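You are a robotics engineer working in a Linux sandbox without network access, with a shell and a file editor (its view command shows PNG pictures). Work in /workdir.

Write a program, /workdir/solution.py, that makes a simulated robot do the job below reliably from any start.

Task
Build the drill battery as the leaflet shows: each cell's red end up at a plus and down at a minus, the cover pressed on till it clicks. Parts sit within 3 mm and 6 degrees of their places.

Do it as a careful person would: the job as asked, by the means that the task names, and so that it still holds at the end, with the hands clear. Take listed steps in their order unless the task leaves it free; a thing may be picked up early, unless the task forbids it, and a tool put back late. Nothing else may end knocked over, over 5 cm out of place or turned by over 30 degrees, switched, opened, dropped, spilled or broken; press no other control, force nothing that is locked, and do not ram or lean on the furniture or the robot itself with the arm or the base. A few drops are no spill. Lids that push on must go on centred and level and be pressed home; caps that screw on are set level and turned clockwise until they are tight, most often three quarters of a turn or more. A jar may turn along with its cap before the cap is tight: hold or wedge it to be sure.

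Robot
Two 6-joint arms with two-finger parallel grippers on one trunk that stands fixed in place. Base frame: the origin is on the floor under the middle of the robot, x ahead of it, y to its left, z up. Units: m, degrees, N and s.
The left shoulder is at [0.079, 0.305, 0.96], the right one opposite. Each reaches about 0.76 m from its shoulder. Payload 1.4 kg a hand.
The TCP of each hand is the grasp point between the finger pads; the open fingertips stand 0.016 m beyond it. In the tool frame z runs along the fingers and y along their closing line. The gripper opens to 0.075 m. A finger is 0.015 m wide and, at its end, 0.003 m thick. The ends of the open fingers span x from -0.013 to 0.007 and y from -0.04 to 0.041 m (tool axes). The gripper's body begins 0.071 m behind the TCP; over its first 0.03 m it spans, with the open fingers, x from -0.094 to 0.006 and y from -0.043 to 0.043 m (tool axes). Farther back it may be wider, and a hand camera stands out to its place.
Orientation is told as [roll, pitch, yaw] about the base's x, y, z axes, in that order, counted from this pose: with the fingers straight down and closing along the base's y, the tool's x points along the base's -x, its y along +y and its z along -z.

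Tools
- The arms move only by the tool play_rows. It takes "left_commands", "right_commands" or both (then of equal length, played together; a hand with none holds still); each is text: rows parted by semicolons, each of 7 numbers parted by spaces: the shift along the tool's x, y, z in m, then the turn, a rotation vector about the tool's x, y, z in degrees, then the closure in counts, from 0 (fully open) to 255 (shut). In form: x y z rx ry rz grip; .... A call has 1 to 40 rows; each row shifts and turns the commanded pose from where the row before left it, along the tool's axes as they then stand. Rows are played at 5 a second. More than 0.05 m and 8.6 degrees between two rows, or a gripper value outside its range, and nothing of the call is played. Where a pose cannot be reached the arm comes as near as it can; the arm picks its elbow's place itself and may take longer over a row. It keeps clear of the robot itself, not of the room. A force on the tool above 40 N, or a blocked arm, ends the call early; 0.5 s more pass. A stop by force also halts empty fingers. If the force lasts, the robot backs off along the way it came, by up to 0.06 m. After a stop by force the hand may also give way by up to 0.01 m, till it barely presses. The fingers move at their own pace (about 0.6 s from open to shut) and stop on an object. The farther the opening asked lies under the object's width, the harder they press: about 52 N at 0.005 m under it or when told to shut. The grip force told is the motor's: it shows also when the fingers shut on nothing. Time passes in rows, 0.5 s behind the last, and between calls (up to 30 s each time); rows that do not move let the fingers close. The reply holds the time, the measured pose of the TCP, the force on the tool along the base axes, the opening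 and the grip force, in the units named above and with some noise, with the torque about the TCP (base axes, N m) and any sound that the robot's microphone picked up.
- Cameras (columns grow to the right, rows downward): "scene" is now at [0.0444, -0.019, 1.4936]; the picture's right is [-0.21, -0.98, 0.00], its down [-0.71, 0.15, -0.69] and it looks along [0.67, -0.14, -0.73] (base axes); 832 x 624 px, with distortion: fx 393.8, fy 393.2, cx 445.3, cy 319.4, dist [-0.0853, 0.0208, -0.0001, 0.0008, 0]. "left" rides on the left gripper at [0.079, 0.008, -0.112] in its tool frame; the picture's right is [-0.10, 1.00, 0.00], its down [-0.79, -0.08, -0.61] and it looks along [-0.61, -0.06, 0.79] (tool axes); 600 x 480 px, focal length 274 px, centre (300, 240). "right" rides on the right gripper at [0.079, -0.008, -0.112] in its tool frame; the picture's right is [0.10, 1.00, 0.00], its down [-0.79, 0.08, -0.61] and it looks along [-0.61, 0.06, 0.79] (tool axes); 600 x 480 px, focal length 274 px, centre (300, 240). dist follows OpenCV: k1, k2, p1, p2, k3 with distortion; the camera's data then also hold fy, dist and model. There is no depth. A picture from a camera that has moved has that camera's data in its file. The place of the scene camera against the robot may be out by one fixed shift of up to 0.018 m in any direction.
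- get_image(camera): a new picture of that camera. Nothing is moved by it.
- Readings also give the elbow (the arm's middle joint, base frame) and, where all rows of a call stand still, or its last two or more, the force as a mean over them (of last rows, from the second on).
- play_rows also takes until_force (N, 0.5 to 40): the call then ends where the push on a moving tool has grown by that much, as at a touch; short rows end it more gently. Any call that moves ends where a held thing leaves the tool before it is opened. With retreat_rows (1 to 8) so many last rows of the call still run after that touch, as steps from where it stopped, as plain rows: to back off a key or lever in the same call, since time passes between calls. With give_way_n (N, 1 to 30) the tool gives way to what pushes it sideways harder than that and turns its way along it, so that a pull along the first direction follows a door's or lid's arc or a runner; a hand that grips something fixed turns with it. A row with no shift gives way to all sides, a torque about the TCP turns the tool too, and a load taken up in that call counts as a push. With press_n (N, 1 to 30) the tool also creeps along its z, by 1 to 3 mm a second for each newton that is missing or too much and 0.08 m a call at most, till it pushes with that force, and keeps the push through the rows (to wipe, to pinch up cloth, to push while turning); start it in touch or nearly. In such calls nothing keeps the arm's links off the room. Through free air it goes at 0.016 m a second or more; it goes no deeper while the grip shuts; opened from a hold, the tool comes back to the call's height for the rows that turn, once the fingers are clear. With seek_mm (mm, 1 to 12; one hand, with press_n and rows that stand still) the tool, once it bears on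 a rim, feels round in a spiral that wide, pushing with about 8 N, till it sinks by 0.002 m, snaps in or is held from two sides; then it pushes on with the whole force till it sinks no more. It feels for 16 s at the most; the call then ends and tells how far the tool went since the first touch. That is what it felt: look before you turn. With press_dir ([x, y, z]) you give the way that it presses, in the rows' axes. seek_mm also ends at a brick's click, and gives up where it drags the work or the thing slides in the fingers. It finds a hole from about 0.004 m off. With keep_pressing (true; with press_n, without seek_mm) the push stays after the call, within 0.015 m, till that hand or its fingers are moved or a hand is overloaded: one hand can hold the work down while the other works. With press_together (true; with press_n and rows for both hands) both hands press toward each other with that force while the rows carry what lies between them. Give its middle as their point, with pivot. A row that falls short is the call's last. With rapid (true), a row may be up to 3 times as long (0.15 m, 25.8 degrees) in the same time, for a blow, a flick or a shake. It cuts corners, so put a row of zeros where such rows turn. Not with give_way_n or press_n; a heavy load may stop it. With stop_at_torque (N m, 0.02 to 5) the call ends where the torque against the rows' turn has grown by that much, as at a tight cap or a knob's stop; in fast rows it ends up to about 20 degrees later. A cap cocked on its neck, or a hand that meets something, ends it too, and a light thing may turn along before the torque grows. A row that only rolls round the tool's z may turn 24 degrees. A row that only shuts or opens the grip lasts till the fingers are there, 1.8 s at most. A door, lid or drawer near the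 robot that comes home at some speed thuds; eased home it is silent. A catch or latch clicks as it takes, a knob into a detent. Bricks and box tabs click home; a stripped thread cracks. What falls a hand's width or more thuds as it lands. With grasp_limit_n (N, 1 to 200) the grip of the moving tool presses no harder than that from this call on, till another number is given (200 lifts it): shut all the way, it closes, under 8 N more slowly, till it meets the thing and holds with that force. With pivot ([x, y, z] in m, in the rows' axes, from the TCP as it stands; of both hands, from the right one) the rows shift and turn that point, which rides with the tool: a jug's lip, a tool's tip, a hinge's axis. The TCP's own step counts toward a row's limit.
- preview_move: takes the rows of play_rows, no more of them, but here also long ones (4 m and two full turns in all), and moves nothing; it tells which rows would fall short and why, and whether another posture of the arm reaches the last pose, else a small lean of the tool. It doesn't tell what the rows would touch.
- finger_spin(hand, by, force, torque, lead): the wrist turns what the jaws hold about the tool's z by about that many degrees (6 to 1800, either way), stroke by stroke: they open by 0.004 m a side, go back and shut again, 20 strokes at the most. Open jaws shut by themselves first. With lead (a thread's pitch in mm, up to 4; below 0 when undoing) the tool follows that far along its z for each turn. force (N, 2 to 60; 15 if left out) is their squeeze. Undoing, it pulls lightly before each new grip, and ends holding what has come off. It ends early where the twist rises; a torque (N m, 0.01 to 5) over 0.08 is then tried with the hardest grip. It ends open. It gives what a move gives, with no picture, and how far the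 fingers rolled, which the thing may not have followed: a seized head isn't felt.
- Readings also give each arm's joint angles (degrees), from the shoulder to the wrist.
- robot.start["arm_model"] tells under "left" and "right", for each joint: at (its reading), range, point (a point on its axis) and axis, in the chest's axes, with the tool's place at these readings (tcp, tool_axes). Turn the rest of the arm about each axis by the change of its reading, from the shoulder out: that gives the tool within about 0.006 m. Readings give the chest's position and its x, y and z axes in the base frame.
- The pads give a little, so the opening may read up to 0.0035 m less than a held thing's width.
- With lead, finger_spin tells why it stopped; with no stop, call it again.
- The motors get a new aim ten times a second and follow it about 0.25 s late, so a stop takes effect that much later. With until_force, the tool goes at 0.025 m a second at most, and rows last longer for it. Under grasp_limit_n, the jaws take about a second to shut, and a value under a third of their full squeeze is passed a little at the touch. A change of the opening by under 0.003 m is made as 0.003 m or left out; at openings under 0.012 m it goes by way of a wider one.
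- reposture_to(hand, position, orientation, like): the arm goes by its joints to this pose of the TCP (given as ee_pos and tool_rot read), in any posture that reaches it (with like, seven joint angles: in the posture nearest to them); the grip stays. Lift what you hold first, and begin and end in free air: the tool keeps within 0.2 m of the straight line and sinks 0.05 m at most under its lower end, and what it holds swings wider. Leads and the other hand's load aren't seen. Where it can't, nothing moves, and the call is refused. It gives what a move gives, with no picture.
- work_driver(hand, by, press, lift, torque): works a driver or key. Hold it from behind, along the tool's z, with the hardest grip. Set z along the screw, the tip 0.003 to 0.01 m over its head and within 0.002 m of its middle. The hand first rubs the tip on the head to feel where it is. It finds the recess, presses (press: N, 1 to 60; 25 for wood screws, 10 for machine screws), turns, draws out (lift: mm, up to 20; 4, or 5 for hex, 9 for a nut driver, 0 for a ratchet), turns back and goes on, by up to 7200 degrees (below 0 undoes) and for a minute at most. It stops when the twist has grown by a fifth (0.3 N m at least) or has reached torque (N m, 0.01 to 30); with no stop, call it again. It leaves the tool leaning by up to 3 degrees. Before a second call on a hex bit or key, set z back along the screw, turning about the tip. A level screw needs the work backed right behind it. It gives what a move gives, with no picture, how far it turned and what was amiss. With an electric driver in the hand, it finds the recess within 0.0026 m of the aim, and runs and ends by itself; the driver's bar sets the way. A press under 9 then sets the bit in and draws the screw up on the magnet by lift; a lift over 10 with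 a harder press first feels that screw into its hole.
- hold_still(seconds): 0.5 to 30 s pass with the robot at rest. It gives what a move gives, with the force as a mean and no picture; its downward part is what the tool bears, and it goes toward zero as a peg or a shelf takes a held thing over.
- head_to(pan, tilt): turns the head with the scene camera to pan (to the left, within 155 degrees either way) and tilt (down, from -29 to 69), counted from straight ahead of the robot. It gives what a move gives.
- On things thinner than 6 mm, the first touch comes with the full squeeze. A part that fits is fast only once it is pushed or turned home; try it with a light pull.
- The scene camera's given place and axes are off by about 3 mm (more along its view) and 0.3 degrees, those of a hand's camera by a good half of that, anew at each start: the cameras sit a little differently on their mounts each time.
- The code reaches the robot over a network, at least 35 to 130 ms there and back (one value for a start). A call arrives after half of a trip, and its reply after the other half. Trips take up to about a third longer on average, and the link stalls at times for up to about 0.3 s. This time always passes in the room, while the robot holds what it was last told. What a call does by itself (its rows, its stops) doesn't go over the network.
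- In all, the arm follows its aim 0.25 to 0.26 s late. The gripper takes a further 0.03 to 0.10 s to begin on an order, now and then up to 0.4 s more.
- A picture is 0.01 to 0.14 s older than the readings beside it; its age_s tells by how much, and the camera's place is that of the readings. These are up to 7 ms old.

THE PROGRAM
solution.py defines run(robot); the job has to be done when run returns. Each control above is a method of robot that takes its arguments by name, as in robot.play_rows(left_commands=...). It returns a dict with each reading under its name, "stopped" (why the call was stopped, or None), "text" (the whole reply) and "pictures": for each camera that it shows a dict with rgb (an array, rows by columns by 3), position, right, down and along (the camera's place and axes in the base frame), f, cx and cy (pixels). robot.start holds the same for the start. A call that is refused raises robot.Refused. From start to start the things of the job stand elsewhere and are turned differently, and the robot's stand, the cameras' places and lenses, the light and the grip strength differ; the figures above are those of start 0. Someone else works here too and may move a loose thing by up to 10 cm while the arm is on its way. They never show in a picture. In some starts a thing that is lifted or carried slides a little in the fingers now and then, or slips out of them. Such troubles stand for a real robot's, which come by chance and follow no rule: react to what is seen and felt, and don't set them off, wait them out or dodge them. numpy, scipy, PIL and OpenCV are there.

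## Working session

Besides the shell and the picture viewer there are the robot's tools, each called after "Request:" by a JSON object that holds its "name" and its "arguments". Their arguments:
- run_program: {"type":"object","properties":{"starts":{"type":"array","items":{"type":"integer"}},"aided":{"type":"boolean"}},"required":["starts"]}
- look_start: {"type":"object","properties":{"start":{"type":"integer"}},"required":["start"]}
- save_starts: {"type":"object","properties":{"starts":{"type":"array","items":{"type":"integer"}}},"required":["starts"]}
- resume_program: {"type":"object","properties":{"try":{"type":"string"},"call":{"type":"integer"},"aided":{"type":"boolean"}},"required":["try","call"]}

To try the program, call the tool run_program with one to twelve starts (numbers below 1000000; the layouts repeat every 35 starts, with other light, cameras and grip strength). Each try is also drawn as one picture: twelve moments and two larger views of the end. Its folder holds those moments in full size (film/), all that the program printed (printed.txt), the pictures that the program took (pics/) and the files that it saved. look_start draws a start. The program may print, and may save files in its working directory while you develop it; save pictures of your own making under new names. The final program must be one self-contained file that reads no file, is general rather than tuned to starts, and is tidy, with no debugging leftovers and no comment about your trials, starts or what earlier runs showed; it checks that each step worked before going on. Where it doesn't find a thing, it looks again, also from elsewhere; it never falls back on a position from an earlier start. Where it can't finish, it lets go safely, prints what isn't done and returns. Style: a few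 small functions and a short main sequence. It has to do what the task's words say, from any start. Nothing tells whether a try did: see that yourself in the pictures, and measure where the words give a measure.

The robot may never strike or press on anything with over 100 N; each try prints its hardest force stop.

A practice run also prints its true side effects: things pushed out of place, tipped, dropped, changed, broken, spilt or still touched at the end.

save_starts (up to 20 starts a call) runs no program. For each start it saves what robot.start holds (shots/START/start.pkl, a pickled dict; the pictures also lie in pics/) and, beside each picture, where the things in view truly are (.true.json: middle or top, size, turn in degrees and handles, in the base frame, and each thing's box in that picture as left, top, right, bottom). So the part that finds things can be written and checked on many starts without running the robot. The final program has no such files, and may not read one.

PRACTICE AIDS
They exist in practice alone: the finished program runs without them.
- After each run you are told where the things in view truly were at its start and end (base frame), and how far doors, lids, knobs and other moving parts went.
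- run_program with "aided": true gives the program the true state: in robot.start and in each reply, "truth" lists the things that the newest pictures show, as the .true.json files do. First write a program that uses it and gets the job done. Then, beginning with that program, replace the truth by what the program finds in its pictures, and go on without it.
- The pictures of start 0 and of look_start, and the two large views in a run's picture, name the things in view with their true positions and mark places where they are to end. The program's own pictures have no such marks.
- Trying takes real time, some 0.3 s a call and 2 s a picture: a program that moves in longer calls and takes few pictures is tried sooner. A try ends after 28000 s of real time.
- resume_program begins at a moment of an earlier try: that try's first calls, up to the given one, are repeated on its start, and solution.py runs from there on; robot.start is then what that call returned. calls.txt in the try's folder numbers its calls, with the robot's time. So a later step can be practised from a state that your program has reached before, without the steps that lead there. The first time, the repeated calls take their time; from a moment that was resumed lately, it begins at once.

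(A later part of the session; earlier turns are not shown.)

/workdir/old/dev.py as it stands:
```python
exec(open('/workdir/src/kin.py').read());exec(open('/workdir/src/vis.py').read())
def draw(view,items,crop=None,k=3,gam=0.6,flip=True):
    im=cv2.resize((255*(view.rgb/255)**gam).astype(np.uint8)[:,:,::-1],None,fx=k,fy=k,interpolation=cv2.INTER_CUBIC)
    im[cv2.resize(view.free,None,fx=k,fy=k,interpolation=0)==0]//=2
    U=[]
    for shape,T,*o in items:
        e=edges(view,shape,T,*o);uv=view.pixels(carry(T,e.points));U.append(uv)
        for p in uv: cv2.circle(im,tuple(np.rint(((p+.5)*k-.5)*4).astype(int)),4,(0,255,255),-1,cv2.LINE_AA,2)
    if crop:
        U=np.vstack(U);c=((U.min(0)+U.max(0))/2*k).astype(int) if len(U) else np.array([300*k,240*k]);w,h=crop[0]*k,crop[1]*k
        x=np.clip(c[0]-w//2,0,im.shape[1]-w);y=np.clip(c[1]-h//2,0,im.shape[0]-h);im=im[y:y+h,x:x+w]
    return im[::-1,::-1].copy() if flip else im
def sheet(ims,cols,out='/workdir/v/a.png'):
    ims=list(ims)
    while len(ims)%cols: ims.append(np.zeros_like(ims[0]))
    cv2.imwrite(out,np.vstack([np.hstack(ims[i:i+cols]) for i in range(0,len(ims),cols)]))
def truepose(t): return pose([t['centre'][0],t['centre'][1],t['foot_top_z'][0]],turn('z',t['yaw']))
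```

```bash
cd /workdir && md5sum solution.py && ls runs | tail -15 && ls runs/031_start22 && cat runs/031_start22/printed.txt && tail -60 runs/031_start22/calls.txt | cut -c1-220
```

```text
681f6ebee677518b89b556c3c76c7b90  solution.py
029_start89
030_start105
030_start106
030_start107
030_start109
031_start20
031_start21
031_start22
031_start23
031_start24
031_start25
031_start26
031_start27
031_start28
031_start29
calls.txt
film
film.png
pics
printed.txt
solution.py
Stopped because the left arm has no clear way. Still to be fitted: {'cell with its red end up': 1, 'link board': 1, 'cover': 1}.
330 689.7 s get_image
331 691.7 s reposture_to
332 694.9 s play_rows
333 701.4 s play_rows
334 702.8 s head_to
335 702.9 s get_image
336 713.3 s head_to
337 713.4 s get_image
338 722.2 s reposture_to
339 728.4 s play_rows
340 728.5 s get_image
341 731.3 s play_rows
342 733.1 s play_rows
343 734.2 s play_rows
344 735.9 s play_rows
345 742.1 s play_rows
346 742.2 s get_image
347 747.1 s play_rows
348 747.2 s get_image
349 755.3 s play_rows
350 756.2 s reposture_to
351 760.6 s play_rows
352 760.7 s get_image
353 764.8 s play_rows
354 764.9 s get_image
355 774.1 s play_rows
356 775.3 s head_to
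357 775.4 s get_image
358 789.2 s reposture_to
359 790.5 s head_to
360 790.6 s get_image
361 805.1 s reposture_to
362 806.6 s head_to
363 806.7 s get_image
364 821.2 s reposture_to
365 822.5 s head_to
366 822.6 s get_image
367 835.5 s reposture_to
368 836.7 s head_to
369 836.8 s get_image
370 845.1 s reposture_to
371 850.5 s play_rows
372 850.6 s get_image
373 855.5 s play_rows
374 855.6 s get_image
375 863.6 s play_rows
376 864.5 s reposture_to
377 868.9 s play_rows
378 869.0 s get_image
379 873.0 s play_rows
380 873.2 s get_image
381 880.8 s play_rows
382 882.1 s head_to
383 882.2 s get_image
384 896.7 s reposture_to
385 898.1 s head_to
386 898.2 s get_image
387 913.3 s reposture_to
388 914.5 s head_to
389 914.7 s get_image
```

```bash
cd /workdir && cat parts/g_job.py
```

```text
# ---------------------------------------------------------------- the job

# How a part goes in: from where the case is looked at (away from the camera, above the seat), the edges to be passed
# (height above the seat, play), how much each of the six ways to miss counts, and how much nearer than it is it seems.
Fitting = namedtuple("Fitting", "lookouts edges weights nearer")
CELL_FITTING = Fitting([(0, 0.07)], [(0.043, 2.0), (0.0258, 0.8)], (1000, 1000, 250, 25, 25, 2), 0.0016)
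FITTINGS = {
    BOARD.name: Fitting([(0.02, 0.05)], [(0.009, 0.8)], (1000, 1000, 250, 20, 40, 68), 0),
    COVER.name: Fitting([(0.035, 0.095), (0, 0.085)], [(0.0394, 0.9), (0.0264, 1.5), (0.008, 0.8)],
                        (800, 800, 250, 30, 40, 55), 0),
}
HOVER, PASSED, SINK = 0.005, 0.006, 0.01
GRASP_WEIGHTS = np.diag([500, 700, 500, 25, 25, 25])
HEAD_POSES = [(0, 56), (-15, 52), (15, 52), (0, 64)]
OVER_CASE = box((-85, 85), (-38, 38), (0, 100))

BOARD_SEAT, COVER_SEAT = shift(z=FLOOR + CELL_LENGTH), shift(z=LEDGE)
STEPS = [(PLUS_CELL if plus else MINUS_CELL, shift(x / 1000, y / 1000, FLOOR)) for x, y, plus in ROWS[0] + ROWS[1]]
STEPS += [(BOARD, BOARD_SEAT), (COVER, COVER_SEAT)]


def way_in(kind, seat):
    """The lowest pose to which the hand takes a part, and the lookout from which it comes down to it."""
    ((away, above), *_), edges, *_ = FITTINGS.get(kind.name, CELL_FITTING)
    lowest = edges[-1][0] - SINK
    return seat @ shift(z=lowest), (away, above - lowest)


class Job:
    def __init__(self, robot):
        self.robot = robot
        self.arms = [Arm(robot, side) for side in ("left", "right")]
        self.case, self.board, self.cover = Thing(CASE), Thing(BOARD), Thing(COVER)
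        self.things, self.viewpoints, self.head_poses = [], [], cycle(HEAD_POSES)

    def solids(self, *left_out):
        return sum((thing.hull(thing.pose) for thing in self.things if thing not in left_out), [PLATFORM])

    def loose(self, *kinds):
        return [thing for thing in self.things if thing.kind in kinds]

    def busy(self):
        return [arm for arm in self.arms if arm.load]

    def missing(self, things):
        """The kinds of the parts that are neither among the things, nor in a hand, nor fitted."""
        kinds = [thing.kind for thing in things + [arm.load for arm in self.busy()]]
        kinds += [kind for kind, _ in self.case.parts]
        cells = list(CELLS) * (10 - sum(kind in CELLS for kind in kinds))
        return cells + [kind for kind in (CASE, BOARD, COVER) if kind not in kinds]

    # ------------------------------------------------------------ moving

    def route(self, arm, goal):
        """A swing to joint angles that arches as high as it takes to clear everything, and the least gap on it."""
        count = int(np.abs((goal - arm.q) * [1.5, 1.5, 1.5, 1, 1, 1]).max() / 5) + 3
        share, routes = (1 - np.cos(np.linspace(0, np.pi, count + 1)[1:, None])) / 2, []
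        for arch in (0, 3, 6, 10, 15, 22, 30):
            path = arm.q + share * (goal - arm.q) - arch * np.sin(np.pi * share) ** 0.6 * [0, 1, 0, -0.7, 0, 0]
            path = path.clip(LOWEST - 2, HIGHEST + 2)
            gaps = clearance(arm.tool(np.vstack([arm.q, path])), arm.width, self.solids(), arm.cargo())
            routes.append((path, gaps[1:].min()))
            if gaps.min() > min(0.02, gaps[0] - 0.002, gaps[-1] - 0.002):
                break
        note("travel", arm.side, "arch", arch, "gap %.3f" % max(r[1] for r in routes), goal.round())  #DBG
        return max(routes, key=lambda route: route[1])

    def park(self, arms):
        for arm in arms:
            if not arm.parked():
                arm.follow(self.route(arm, PARKED)[0])

    def go(self, arm, goal):
        """Swings an arm to a pose, with the other one out of its way."""
        self.park([other for other in self.arms if other is not arm])
        if arm.parked():
            arm.anchor()
        path, gap = self.route(arm, arm.joints(goal))
        if gap < -0.002 or norm((arm.tool(path[-1]) - goal)[:3, 3]) > 0.02:
            raise Setback("the %s arm has no clear way" % arm.side)
        arm.follow(path)

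    # ------------------------------------------------------------ looking

    def survey(self):
        """Charts the bench with the head, from one side after another till no part is missing."""
        self.park(self.arms)
        taken = [kind for kind, _ in self.case.parts] + [arm.load.kind for arm in self.busy()]
        parts, charts = [part for part in (self.case, self.board, self.cover) if part.kind not in taken], []
        for pan, tilt in islice(self.head_poses, len(HEAD_POSES)):
            self.robot.head_to(pan=pan, tilt=tilt)
            view = View(self.robot.get_image(camera="scene")["pictures"]["scene"])
            for arm in self.arms:
                view = view.without(arm.tool(), arm.cargo())
            charts.append(chart(view, parts))
            note("survey", len(self.missing(charts[-1])), [(t.kind.name[-6:], (t.pose[:2, 3] * 1000).round().tolist()) for t in charts[-1]])  #DBG
            if not self.missing(charts[-1]):
                break
        self.things = min(charts, key=lambda things: len(self.missing(things)))
        if self.case.pose is None:
            raise Setback("the case is not found")
        if self.case in parts and self.case not in self.things:
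            self.things.append(self.case)

    def sight(self, arm, view, thing, span=24):
        """Finds a thing that is not held in the hand's picture, renews its pose, and learns from it.

        It is looked for within span pixels; with no span, a larger part is taken to be where it just was.
        """
        round_, prior = thing.kind in CELLS, inv(view.pose) @ thing.pose
        clear = view.without(arm.tool(), fingers(arm.width) + [PALM] + arm.cargo())
        if round_:
            fit = find_cell(clear, thing, span, placed(self.case.shape(), inv(view.pose) @ self.case.pose))
        else:
            fit = find_part(clear, thing, span) if span else track_part(clear, thing)
        keep("sight", thing, arm, np.packbits(clear.free), fit, fit, prior)  #DBG
        note("sight", thing.kind.name[-6:], "%.2f" % fit.score, mm(inv(prior) @ fit.pose))  #DBG
        if fit.score < (0.3 if span else 0.2):
            raise Setback("the %s is not where it was" % thing.kind.name)
        standing = upright(thing.pose) and (upright(inv(prior) @ fit.pose) or not round_)
        if apart(view.pose @ fit.pose, thing.pose) > 0.035 and len(arm.sightings) > 1:
            thing.charted = None
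        elif standing and thing.pose[2, 3] < BENCH + 0.015:
            known, across = (thing.pose, 1) if thing.charted is None else (thing.charted, 0.005)
            spread = [across, across] + ([0.004, 0.05, 0.05, 9] if round_ else [0.001, 0.015, 0.015, 8 * across])
            height = BENCH + (0.003 if thing is self.case else 0.002 * round_)
            arm.sightings.append((arm.q, fit.pose, level(known, height), spread))
            arm.calibrate()
            view.pose = arm.tool() @ arm.eye()
        thing.pose = plumbed(view.pose @ fit.pose) if round_ else view.pose @ fit.pose

    def in_hand(self, arm, view, give=0.0004):
        """Finds the held thing in the hand's picture; returns its pose in the camera's frame."""
        thing, prior = arm.load, inv(arm.eye()) @ arm.held
        others = [] if thing is self.case else placed(self.case.shape(), inv(view.pose) @ self.case.pose)
        if thing.kind in CELLS:
            fit = find_held_cell(view, thing, prior, give, others)
        else:
            view = view.without(arm.tool(), fingers(arm.width) + [PALM])
            rough = match(view, thing.shape(), [prior], 20, 3)[0]
            fit = refine(view, thing.shape(), rough.pose, prior, (0.02, 0.02, 0.02, 0.1, 0.1, 0.1), others)
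        keep("held", thing, arm, np.packbits(view.free), fit, fit, prior)  #DBG
        note("held", thing.kind.name[-6:], "%.2f" % fit.score, mm(inv(prior) @ fit.pose))  #DBG
        if fit.score < 0.15:
            raise Setback("the %s is not seen in the hand" % thing.kind.name)
        arm.held = arm.eye() @ fit.pose
        return fit.pose

    def take_aim(self, arm, span=0):
        """Finds the held part and the case in one picture."""
        view = arm.look()
        found = self.in_hand(arm, view)
        if arm.load.kind in CELLS:
            arm.centrings.append(found @ [0, 0, 0.038, 1])
        self.sight(arm, view, self.case, span)
        arm.held = arm.eye() @ found

    def look_over(self, thing, arms):
        """Takes a picture of a thing from above and from a new side, if one of the arms gets there.

        Returns a list that holds that arm and its view.
        """
        attitudes = turn("z", SPINS)[:, None] @ turn("y", -TILTS) @ DOWN
        tools = shift(*thing.pose[:2, 3], BENCH + 0.03) @ attitudes @ shift(z=-0.105)
        lenses = (tools @ shift(*LENS))[..., :3, 3]
        worn = sum(1.5 * np.exp(-(norm(lenses - lens, axis=-1) / 0.07) ** 2) for lens in self.viewpoints)
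        cost = np.array([stance_cost(arm, tools, (0, 0.02), WIDEST, self.solids()) + (TILTS / 35) ** 2 + worn
                         for arm in arms])
        if not np.isfinite(cost).any():
            return []
        n, spin, tilt = np.unravel_index(cost.argmin(), cost.shape)
        arms[n].set_opening(arms[n].width if arms[n].load else WIDEST)
        self.go(arms[n], tools[spin, tilt])
        self.viewpoints.append(lenses[spin, tilt])
        return [(arms[n], arms[n].look())]

    def get_bearings(self):
        """Learns afresh how far the arms' readings are off, from a look with each hand at the case and one more part.

        That holds only if the head finds the parts still where it had charted them.
        """
        parts = self.loose(CASE, BOARD, COVER)
        charted = [part.pose if part.charted is None else part.charted for part in parts]
        for arm in self.arms:
            arm.errors, arm.sightings, self.viewpoints = np.zeros(12), [], []
            nearest = sorted(self.loose(BOARD, COVER), key=lambda part: apart(part.pose, arm.tool(PARKED)))
            for thing in nearest[:1] + [self.case]:
                for _, view in self.look_over(thing, [arm]):
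                    self.sight(arm, view, thing, span=60)
            note("errors", arm.side, arm.errors * np.repeat([1, 1000], 6))  #DBG
        self.viewpoints = []
        self.survey()
        if any(apart(part.pose, before) > 0.015 for part, before in zip(parts, charted)):
            raise Setback("a part has been moved")

    def inspect(self, arm, view, kind, seat):
        """Enters a part as fitted if the picture shows it in its seat, rather than absent, too high or upside down."""
        before = self.case.shape()
        self.case.parts.append((kind, seat))
        with suppress(Setback):
            self.sight(arm, view, self.case, 18)
        clear, case = view.without(arm.tool(), fingers(arm.width) + [PALM]), inv(view.pose) @ self.case.pose
        points = carry(seat, corners([rod(0, 0, (30, 43), 22)] if kind in CELLS else kind.hull))
        shapes = [before + placed(kind.shape, seat @ T) for T in (shift(), shift(z=0.012), FLIP)] + [before]
        scores = [likeness(clear, shape, case, points) for shape in shapes]
        note("inspect", kind.name[-6:], np.round(scores, 2))  #DBG
        seated = scores[0] > max(max(scores[1:]) - 0.05, 0.6)
        if not seated:
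            self.case.parts.pop()
        return seated

    def admit(self, arm, view, guess):
        """Enters a guessed thing as loose, if the picture shows it and it is not yet known."""
        with suppress(Setback):
            self.sight(arm, view, guess, span=18 if guess.kind in CELLS else 30)
            known = [thing.pose for thing in self.loose(*CELLS)] + [self.case.pose @ T for _, T in self.case.parts]
            gaps = [norm((T @ CENTRE)[:3, 3] - guess.middle()) for T in known]
            note("admit", guess.kind.name, mm(guess.pose), min(gaps, default=1))  #DBG
            if guess.kind in self.missing(self.things) and min(gaps, default=1) > 0.018:
                self.things.append(guess)

    def search(self, kind, seat):
        """Looks with a hand for a part that the head has missed: at its seat, and on and round the larger parts."""
        for part in [self.case] + self.loose(COVER, BOARD) * (kind in CELLS):
            if self.busy() or kind not in self.missing(self.things):
                return
            for arm, view in self.look_over(part, self.arms):
                with suppress(Setback):
                    self.sight(arm, view, part, span=40)
                if part is self.case and kind is not COVER and self.inspect(arm, view, kind, seat):
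                    return
                if kind not in CELLS:
                    guess = self.board if kind is BOARD else self.cover
                    guess.pose = self.case.pose @ seat
                    return self.admit(arm, view, guess)
                bare = view.without(self.case.pose, [carry(T, corners(PLUS_CELL.hull)) for _, T in self.case.parts])
                places = [shift(*view.on_level(uv, BENCH + 0.04)) @ inv(CENTRE) for uv in green_blots(bare, 40)]
                for place in sorted(places, key=lambda place: apart(place, part.pose)):
                    if apart(place, part.pose) < 0.14:
                        self.admit(arm, view, Thing(kind, place))

    # ------------------------------------------------------------ handling

    def approach(self, thing, plan):
        """Brings the open hand down towards a thing, looking twice; tells whether it lies as the plan assumed."""
        arm = plan.arm
        note("== take", thing.kind.name, arm.side, "cost %.1f" % plan.cost, plan.grip.width, "tilt %.0f" % (180 - lean_of(plan.grasp)), mm(plan.start), mm(plan.goal))  #DBG
        if thing.kind in CELLS:
            thing.pose = plan.start
        arm.set_opening(plan.grip.opening)
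        self.go(arm, backed(thing.pose @ plan.grasp, *ABOVE))
        self.sight(arm, arm.look(), thing, span=40)
        if lean_of(inv(plan.start) @ thing.pose) < 12:
            arm.glide(backed(thing.pose @ plan.grasp, 0, 0.028))
            with suppress(Setback):
                self.sight(arm, arm.look(), thing)
        return lean_of(inv(plan.start) @ thing.pose) < 12

    def take(self, thing, plan):
        """Grips a thing that the hand has approached, and lifts it."""
        arm, goal = plan.arm, thing.pose @ plan.grasp
        arm.glide(goal, 0.008)
        note("reach", mm(inv(goal) @ arm.tool()))  #DBG
        short = (arm.tool() - goal)[2, 3]
        if short > 0.009:
            raise Setback("the fingers do not get down to the %s" % thing.kind.name)
        if short < 0.005:
            arm.settle(goal, np.eye(4), GRASP_WEIGHTS, 1.5)
        held = inv(arm.tool()) @ thing.pose
        note("grasp", mm(inv(plan.grasp) @ inv(held)))  #DBG
        arm.grip(0)
        note("width", arm.width)  #DBG
        thing.charted = None
        if abs(arm.width - plan.grip.width) > 0.004:
            arm.grip(plan.grip.opening)
            raise Setback("the fingers missed the %s" % thing.kind.name)
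        arm.load, arm.held = thing, held
        self.things.remove(thing)
        arm.rise(LIFT)
        self.in_hand(arm, arm.look(), give=0.01)

    def best_goal(self, arm, goals, lookout):
        """The goal, however a cell is spun, that the arm reaches best with its load; or None."""
        goals = spun(arm.load.kind, goals)
        cost = stance_cost(arm, goals @ inv(arm.held), lookout, arm.width + 0.01, self.solids(), slack=2)
        return goals[cost.argmin()] if np.isfinite(cost).any() else None

    def release(self, arm):
        arm.load.pose, arm.load = arm.tool() @ arm.held, None
        arm.grip(arm.width + 0.011)
        arm.rise(0.04)

    def set_down(self, arm, goal):
        self.go(arm, shift(z=LIFT) @ goal @ inv(arm.held))
        with suppress(Setback):
            self.in_hand(arm, arm.look())
        arm.glide(shift(z=0.012) @ goal @ inv(arm.held))
        arm.settle(shift(z=0.012) @ goal, arm.held, 0.7 * GRASP_WEIGHTS, 1.5)
        arm.glide(shift(z=-0.007) @ goal @ inv(arm.held), 0.004, free=False)
        note("set down", mm(inv(goal) @ arm.tool() @ arm.held))  #DBG
        self.things.append(arm.load)
        self.release(arm)

    def line_up(self, arm, crossing, weights, play):
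        """Brings the held part to where a dip will carry it through the crossing, a pose in the case's frame."""
        arc, up = arm.arc()[0], np.eye(6)[2]
        hover = crossing @ untwist(HOVER * arc)
        weights = np.diag(weights) @ (np.eye(6) - np.outer(arc - up, up))
        if abs((self.case.pose @ hover - arm.tool() @ arm.held)[2, 3]) > 0.004:
            arm.glide(self.case.pose @ hover @ inv(arm.held), 0.008, free=False)
        for look in range(3):
            self.take_aim(arm)
            note("aim", mm(inv(self.case.pose @ hover) @ arm.tool() @ arm.held))  #DBG
            if not arm.settle(self.case.pose @ hover, arm.held, weights, play * (1 + 0.3 * look)):
                break
        if norm(weights @ twist(inv(self.case.pose @ hover) @ arm.tool() @ arm.held)) > play + 2.5:
            raise Setback("the %s cannot be lined up" % arm.load.kind.name)

    def lower(self, arm, seat):
        """Lowers the held part past one edge after another; where it catches, feels for the way in."""
        def place(away, above):
            return seat @ shift(z=above) @ backed(inv(arm.held), away, 0) @ arm.held

        def where():
            return inv(self.case.pose @ seat) @ arm.tool() @ arm.held

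        def past(edge):
            return where()[2, 3] < max(edge - PASSED, edge / 2)

        lookouts, edges, weights, nearer = FITTINGS.get(arm.load.kind.name, CELL_FITTING)
        for lookout, span in zip(lookouts, (24, 0)):
            self.go(arm, self.case.pose @ place(*lookout) @ inv(arm.held))
            self.take_aim(arm, span)
        for edge, play in edges:
            if not past(edge):
                self.line_up(arm, place(-nearer, edge), weights, play)
                keep("hover", edge, arm, seat, self.case.pose, -nearer, 0)  #DBG
                arm.dip(where()[2, 3] - edge + 0.002)
                arm.rise(edge - SINK - where()[2, 3], 0.004)
                note("edge", edge, "OK" if past(edge) else "BLOCKED", mm(where()), arm.reply[arm.side + "_contact_force"])  #DBG
            if not past(edge) and norm(where()[:2, 3]) < 0.005:
                arm.feel()
                note("felt", mm(where()))  #DBG
            if not past(edge) or norm(where()[:2, 3]) > 0.012:
                note("STUCK", mm(where()))  #DBG
                raise Setback("the %s does not go in" % arm.load.kind.name)

    def press_home(self, arm):
        """Bears down on the held cover, harder each time and then also towards either end, till it clicks."""
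        for force, along in [(16, 0), (24, 0), *product((31, 34), (0, 0.02, -0.02))]:
            with suppress(Setback):
                arm.push(carry(arm.held, [(along, 0, 0.02)])[0], force)
            note("push", force, mm(inv(self.case.pose @ COVER_SEAT) @ arm.tool() @ arm.held), arm.reply[arm.side + "_contact_force"], arm.reply[arm.side + "_wrist_torque"])  #DBG
            if "snap" in arm.heard or "click" in arm.heard:
                return
        raise Setback("the cover does not click")

    def stands(self, thing):
        """Poses in which a part would stand firmly and clear of the others: on the mat, a long one also before it."""
        mat, solids = self.loose(MAT)[0].pose, self.solids(thing)
        if thing.kind in CELLS:
            spots, room = mat @ poses_at(np.arange(-2, 3) * 0.028, np.arange(-4, 5) * 0.027, [0]), 0.024
        elif thing is self.case:
            spots, room = mat @ poses_at((-0.04, -0.018, 0.005), np.arange(-2, 3) * 0.03, SPINS), 0.003
            spots = spots[self.on_mat(spots)]
        else:
            spots, room = mat @ poses_at((-0.13, -0.08, 0), np.arange(-3, 4) * 0.06, SPINS[::2]), 0.015
        points = carry(spots, lattice(thing.kind.hull[0]))
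        return spots[np.min([distance(points, solid) for solid in solids], (0, 2)) > room] @ shift(z=0.003)

    def on_mat(self, poses):
        feet = carry(inv(self.loose(MAT)[0].pose) @ poses, list(product((-0.055, 0.055), (-0.015, 0.015), [0])))
        return (np.abs(feet[..., :2]) < (0.075, 0.13)).all((-1, -2))

    def put_aside(self, arm):
        """Stands a held part where the arm gets to best, or else puts it where it was taken from."""
        goal = self.best_goal(arm, self.stands(arm.load), ABOVE)
        self.set_down(arm, arm.load.pose if goal is None else goal)

    def choose(self, kind, goal, lookout):
        """The part to fetch next, and the first leg of its way.

        A cell that has fallen on the case comes first, then one that stands the right way up, then one that lies.
        """
        def rank(thing):
            outside = distance(carry(inv(self.case.pose), [thing.middle()])[0], OVER_CASE) > 0
            return outside, round(lean_of(thing.pose) / 90)

        def cost(thing):
            return plan_transfers(self.arms, kind, thing.pose, [goal], lookout, self.solids(thing))[0].cost

        for cell in self.loose(*CELLS) * (kind in CELLS):
            cell.turn_to(kind)
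            cell.pose = shift(z=max(0, BENCH + 0.011 - cell.middle()[2])) @ cell.pose
        if not self.loose(kind):
            raise Setback("no %s is found" % kind.name)
        first = min(map(rank, self.loose(kind)))
        thing = min([thing for thing in self.loose(kind) if rank(thing) == first], key=cost)
        return thing, plan_relay(self.arms, thing, goal, lookout, self.stands(thing), self.solids(thing))

    def fetch(self, kind, seat):
        """Picks up a part of the kind in a grip that takes it to the seat, by way of the mat if need be."""
        for _ in range(8):
            goal, lookout = way_in(kind, self.case.pose @ seat)
            thing, plan = self.choose(kind, goal, lookout)
            if not plan.arm:
                for arm, view in self.look_over(thing, self.arms):
                    self.sight(arm, view, thing, span=60)
            elif self.approach(thing, plan):
                self.take(thing, plan)
                if norm((plan.goal - goal)[:3, 3]) < 0.001:
                    return plan.arm
                self.set_down(plan.arm, plan.goal)
        raise Setback("the %s cannot be fetched" % kind.name)

    # ------------------------------------------------------------ the steps

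    def place_case(self):
        """Stands the case on the mat where the hands can best fit all the parts."""
        case = self.case
        for arm in self.busy():
            self.put_aside(arm)
        spots = np.vstack([[case.pose], self.stands(case)])
        moves = plan_transfers(self.arms, CASE, case.pose, spots, ABOVE, self.solids(case))
        cost = np.r_[1.5 * (not self.on_mat(case.pose)), 1 + 0.5 * costs(moves[1:])]
        for part in self.loose(BOARD, COVER):
            goals, lookout = way_in(part.kind, spots @ (BOARD_SEAT if part is self.board else COVER_SEAT))
            solids = self.solids(part, case, *self.loose(*CELLS))
            straight = costs(plan_transfers(self.arms, part.kind, part.pose, goals, lookout, solids))
            relayed = 2.5 + 1.5 * seating_costs(self.arms, part.kind, goals, lookout, solids)
            cost += np.minimum(straight, relayed).clip(0, 20)
        places, index = np.unique(spots[:, :3, 3] + [0, 0, 0.02], axis=0, return_inverse=True)
        for cell in self.loose(*CELLS):
            plans = plan_transfers(self.arms, cell.kind, cell.pose, shift(*places.T), ABOVE, [])
            cost += 0.3 * costs(plans).clip(0, 5)[index.ravel()]
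        if cost.argmin():
            plan = moves[cost.argmin()]
            if not self.approach(case, plan):
                raise Setback("the case does not stand level")
            self.take(case, plan)
            self.set_down(plan.arm, plan.goal)
            self.survey()

    def fit(self, step):
        """Fetches the part for one of the steps and seats it in the case."""
        kind, seat = STEPS[step]
        self.search(kind, seat)
        if len(self.case.parts) > step:
            return
        arm = self.busy()[0] if self.busy() else self.fetch(kind, seat)
        goal = self.best_goal(arm, *way_in(kind, self.case.pose @ seat))
        if goal is None:
            raise Setback("the %s cannot be brought to its place in this grip" % kind.name)
        seat = seat @ turn("z", yaw_of(inv(self.case.pose @ seat) @ goal))
        arm.heard, self.case.charted = "", None
        self.lower(arm, seat)
        if kind is COVER:
            self.press_home(arm)
        self.release(arm)
        if not self.inspect(arm, arm.look(), kind, seat):
            raise Setback("the %s does not sit in its place" % kind.name)

    def recover(self, regrip):
        """Backs the hands off and charts the bench anew; with regrip, also puts down what they hold."""
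        for arm in self.arms:
            if arm.load and arm.width < 0.002:
                arm.load.pose, arm.load = arm.tool() @ arm.held, None
            if not arm.parked():
                arm.shunned.append(arm.q)
                with suppress(self.robot.Refused):
                    arm.anchor()
                arm.rise(max(0, BENCH + 0.13 - arm.tool()[2, 3]))
        self.survey()
        for arm in self.busy() * regrip:
            self.put_aside(arm)

    def attempt(self, step, *arguments):
        """Carries out a step, and after a setback recovers and tries it again."""
        for count in range(10):
            try:
                if count:
                    self.recover(regrip=count % 2 == 0)
                if count in (4, 8):
                    self.get_bearings()
                return step(*arguments)
            except (Setback, self.robot.Refused) as setback:
                note("SETBACK", setback)  #DBG
                trouble = setback
        raise Setback(trouble)

    def give_up(self, trouble):
        """Puts down what the hands hold, takes them away and tells what is left to do."""
        for _ in range(3):
            with suppress(Setback, self.robot.Refused):
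                self.recover(regrip=True)
                self.park(self.arms)
                break
        left = Counter(kind.name for kind, _ in STEPS[len(self.case.parts):])
        print("Stopped because %s. Still to be fitted: %s." % (trouble, dict(left) or "nothing"))


def run(robot):
    job = Job(robot)
    try:
        job.attempt(job.survey)
        job.attempt(job.get_bearings)
        job.attempt(job.place_case)
        for step in range(len(STEPS)):
            job.attempt(job.fit, step)
        job.attempt(job.park, job.arms)
    except Setback as trouble:
        job.give_up(trouble)
```

View /workdir/runs/031_start22/film.png

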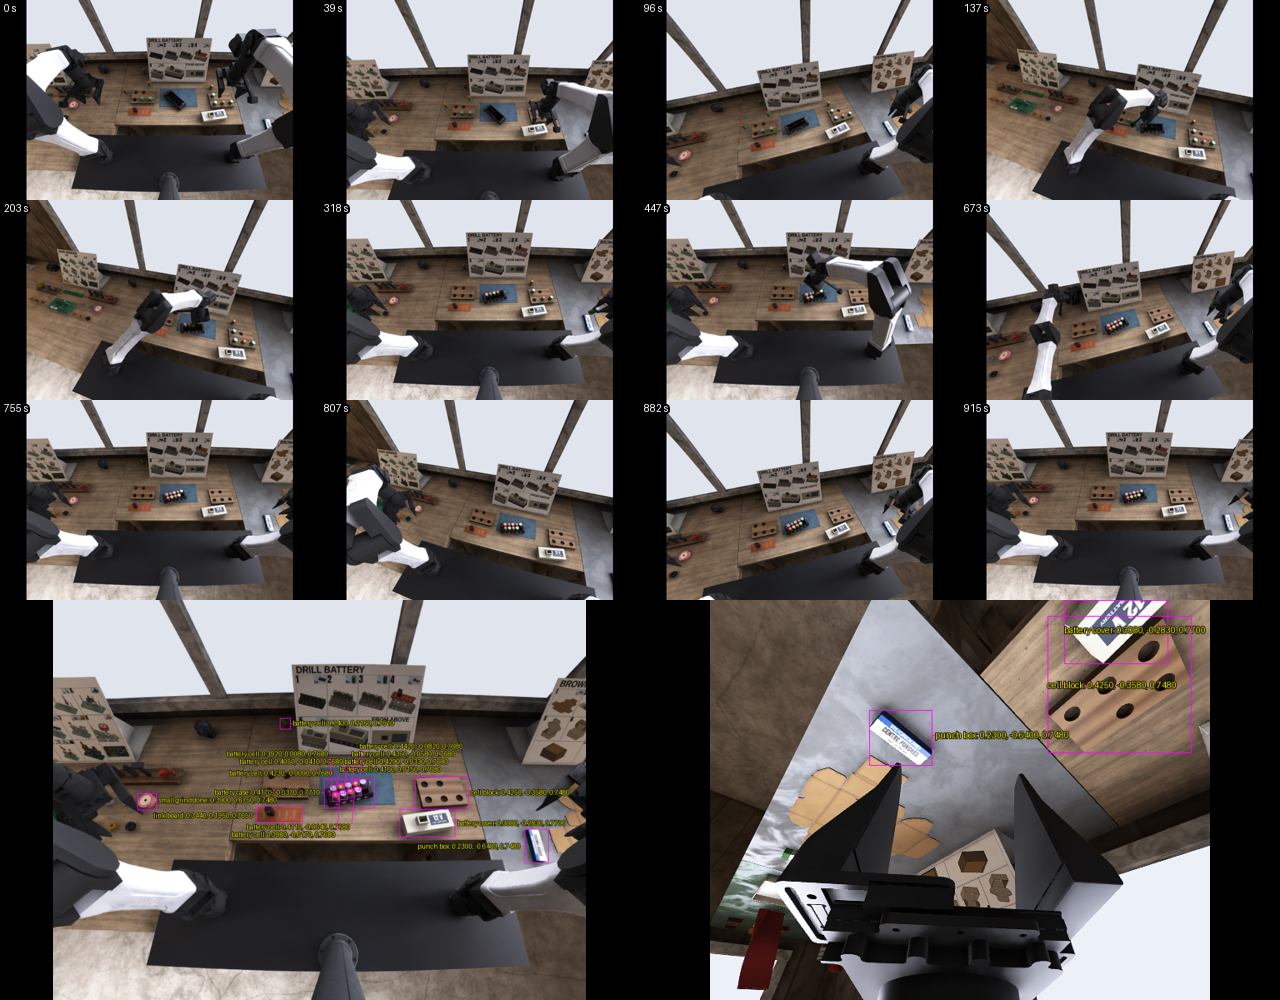

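```bash
cd /workdir && sed -n 255,332p runs/031_start22/calls.txt | awk '{printf "%s %s %s | ", $1,$2,$4} END{print ""}'; ls runs/031_start22/pics | grep -v json | tail -60 | tr '\n' ' '; cat t63.py
```

```text
255 476.3 get_image | 256 480.5 play_rows | 257 482.0 play_rows | 258 483.8 play_rows | 259 483.9 get_image | 260 489.4 play_rows | 261 489.6 get_image | 262 493.1 play_rows | 263 493.2 get_image | 264 496.2 play_rows | 265 497.6 play_rows | 266 497.8 get_image | 267 500.6 play_rows | 268 501.6 play_rows | 269 501.7 get_image | 270 504.7 play_rows | 271 505.9 play_rows | 272 507.0 play_rows | 273 508.6 play_rows | 274 508.8 get_image | 275 517.9 play_rows | 276 518.7 reposture_to | 277 524.7 play_rows | 278 524.8 get_image | 279 526.8 play_rows | 280 526.9 get_image | 281 528.9 play_rows | 282 529.9 play_rows | 283 531.7 play_rows | 284 531.8 get_image | 285 535.1 play_rows | 286 535.9 reposture_to | 287 536.9 play_rows | 288 542.3 play_rows | 289 543.5 head_to | 290 543.7 get_image | 291 556.6 reposture_to | 292 562.2 play_rows | 293 562.3 get_image | 294 572.3 play_rows | 295 572.4 get_image | 296 579.4 play_rows | 297 579.6 get_image | 298 587.6 play_rows | 299 587.7 get_image | 300 598.7 play_rows | 301 598.8 get_image | 302 606.5 play_rows | 303 606.7 get_image | 304 614.7 play_rows | 305 614.8 get_image | 306 626.2 play_rows | 307 626.3 get_image | 308 629.6 reposture_to | 309 631.2 play_rows | 310 636.5 play_rows | 311 637.7 head_to | 312 637.9 get_image | 313 652.4 reposture_to | 314 658.0 play_rows | 315 658.1 get_image | 316 668.6 play_rows | 317 668.8 get_image | 318 673.5 play_rows | 319 673.6 get_image | 320 678.2 play_rows | 321 679.9 play_rows | 322 680.9 play_rows | 323 681.9 play_rows | 324 683.0 play_rows | 325 684.0 play_rows | 326 685.0 play_rows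 | 327 686.2 play_rows | 328 687.8 play_rows | 329 689.6 play_rows | 330 689.7 get_image | 331 691.7 reposture_to | 332 694.9 play_rows | 
240_right.png 245_right.png 247_right.png 249_right.png 252_right.png 255_right.png 258_right.png 263_right.png 265_right.png 267_right.png 271_right.png 274_right.png 276_right.png 279_right.png 282_right.png 287_right.png 290_right.png 292_right.png 296_right.png 298_right.png 300_right.png 304_right.png 307_right.png 312_right.png 317_left.png 319_left.png 323_left.png 329_scene.png 332_left.png 335_left.png 337_left.png 339_left.png 341_left.png 344_left.png 346_left.png 348_left.png 353_scene.png 356_left.png 358_left.png 361_left.png 372_left.png 377_scene.png 379_scene.png 382_left.png 388_left.png 390_left.png 395_right.png 397_right.png 400_scene.png 403_scene.png 406_scene.png 409_scene.png 412_scene.png 415_left.png 417_left.png 421_right.png 423_right.png 427_scene.png 430_scene.png 433_scene.png from dev import *
L=load('runs/'+sys.argv[1]);calls=list(map(int,sys.argv[2:]))
ims=[]
for l in L:
    if l[0]=='pic' and l[-1] in calls:
        im=(255*(View(l[2]).rgb/255)**0.65).astype(np.uint8)[:,:,::-1]
        im=cv2.resize(im,(600,480))
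        ims.append(label((im if l[1]=='scene' else im[::-1,::-1]).copy(),'%s %d'%(l[1],l[-1])))
sheet(ims,3 if len(ims)>4 else 2)
```

```bash
cd /workdir && cat > t70.py <<'E'
import sys,cv2,numpy as np
d='runs/'+sys.argv[1]+'/pics/'
import glob
ims=[]
for n in sys.argv[2:]:
    f=glob.glob(d+n+'_*.png')[0]
    im=cv2.imread(f); im=(255*(im/255)**0.7).astype(np.uint8); im=cv2.resize(im,(600,480))
    if 'scene' not in f: im=im[::-1,::-1].copy()
    cv2.putText(im,f.split('/')[-1],(5,20),0,0.7,(0,255,255),2)
    ims.append(im)
c=3
while len(ims)%c: ims.append(np.zeros_like(ims[0]))
cv2.imwrite('v/a.png',np.vstack([np.hstack(ims[i:i+c]) for i in range(0,len(ims),c)]))
E
python t70.py 031_start22 312 317 319 323 329 332 335 337 339
```

```text
(no output)
```

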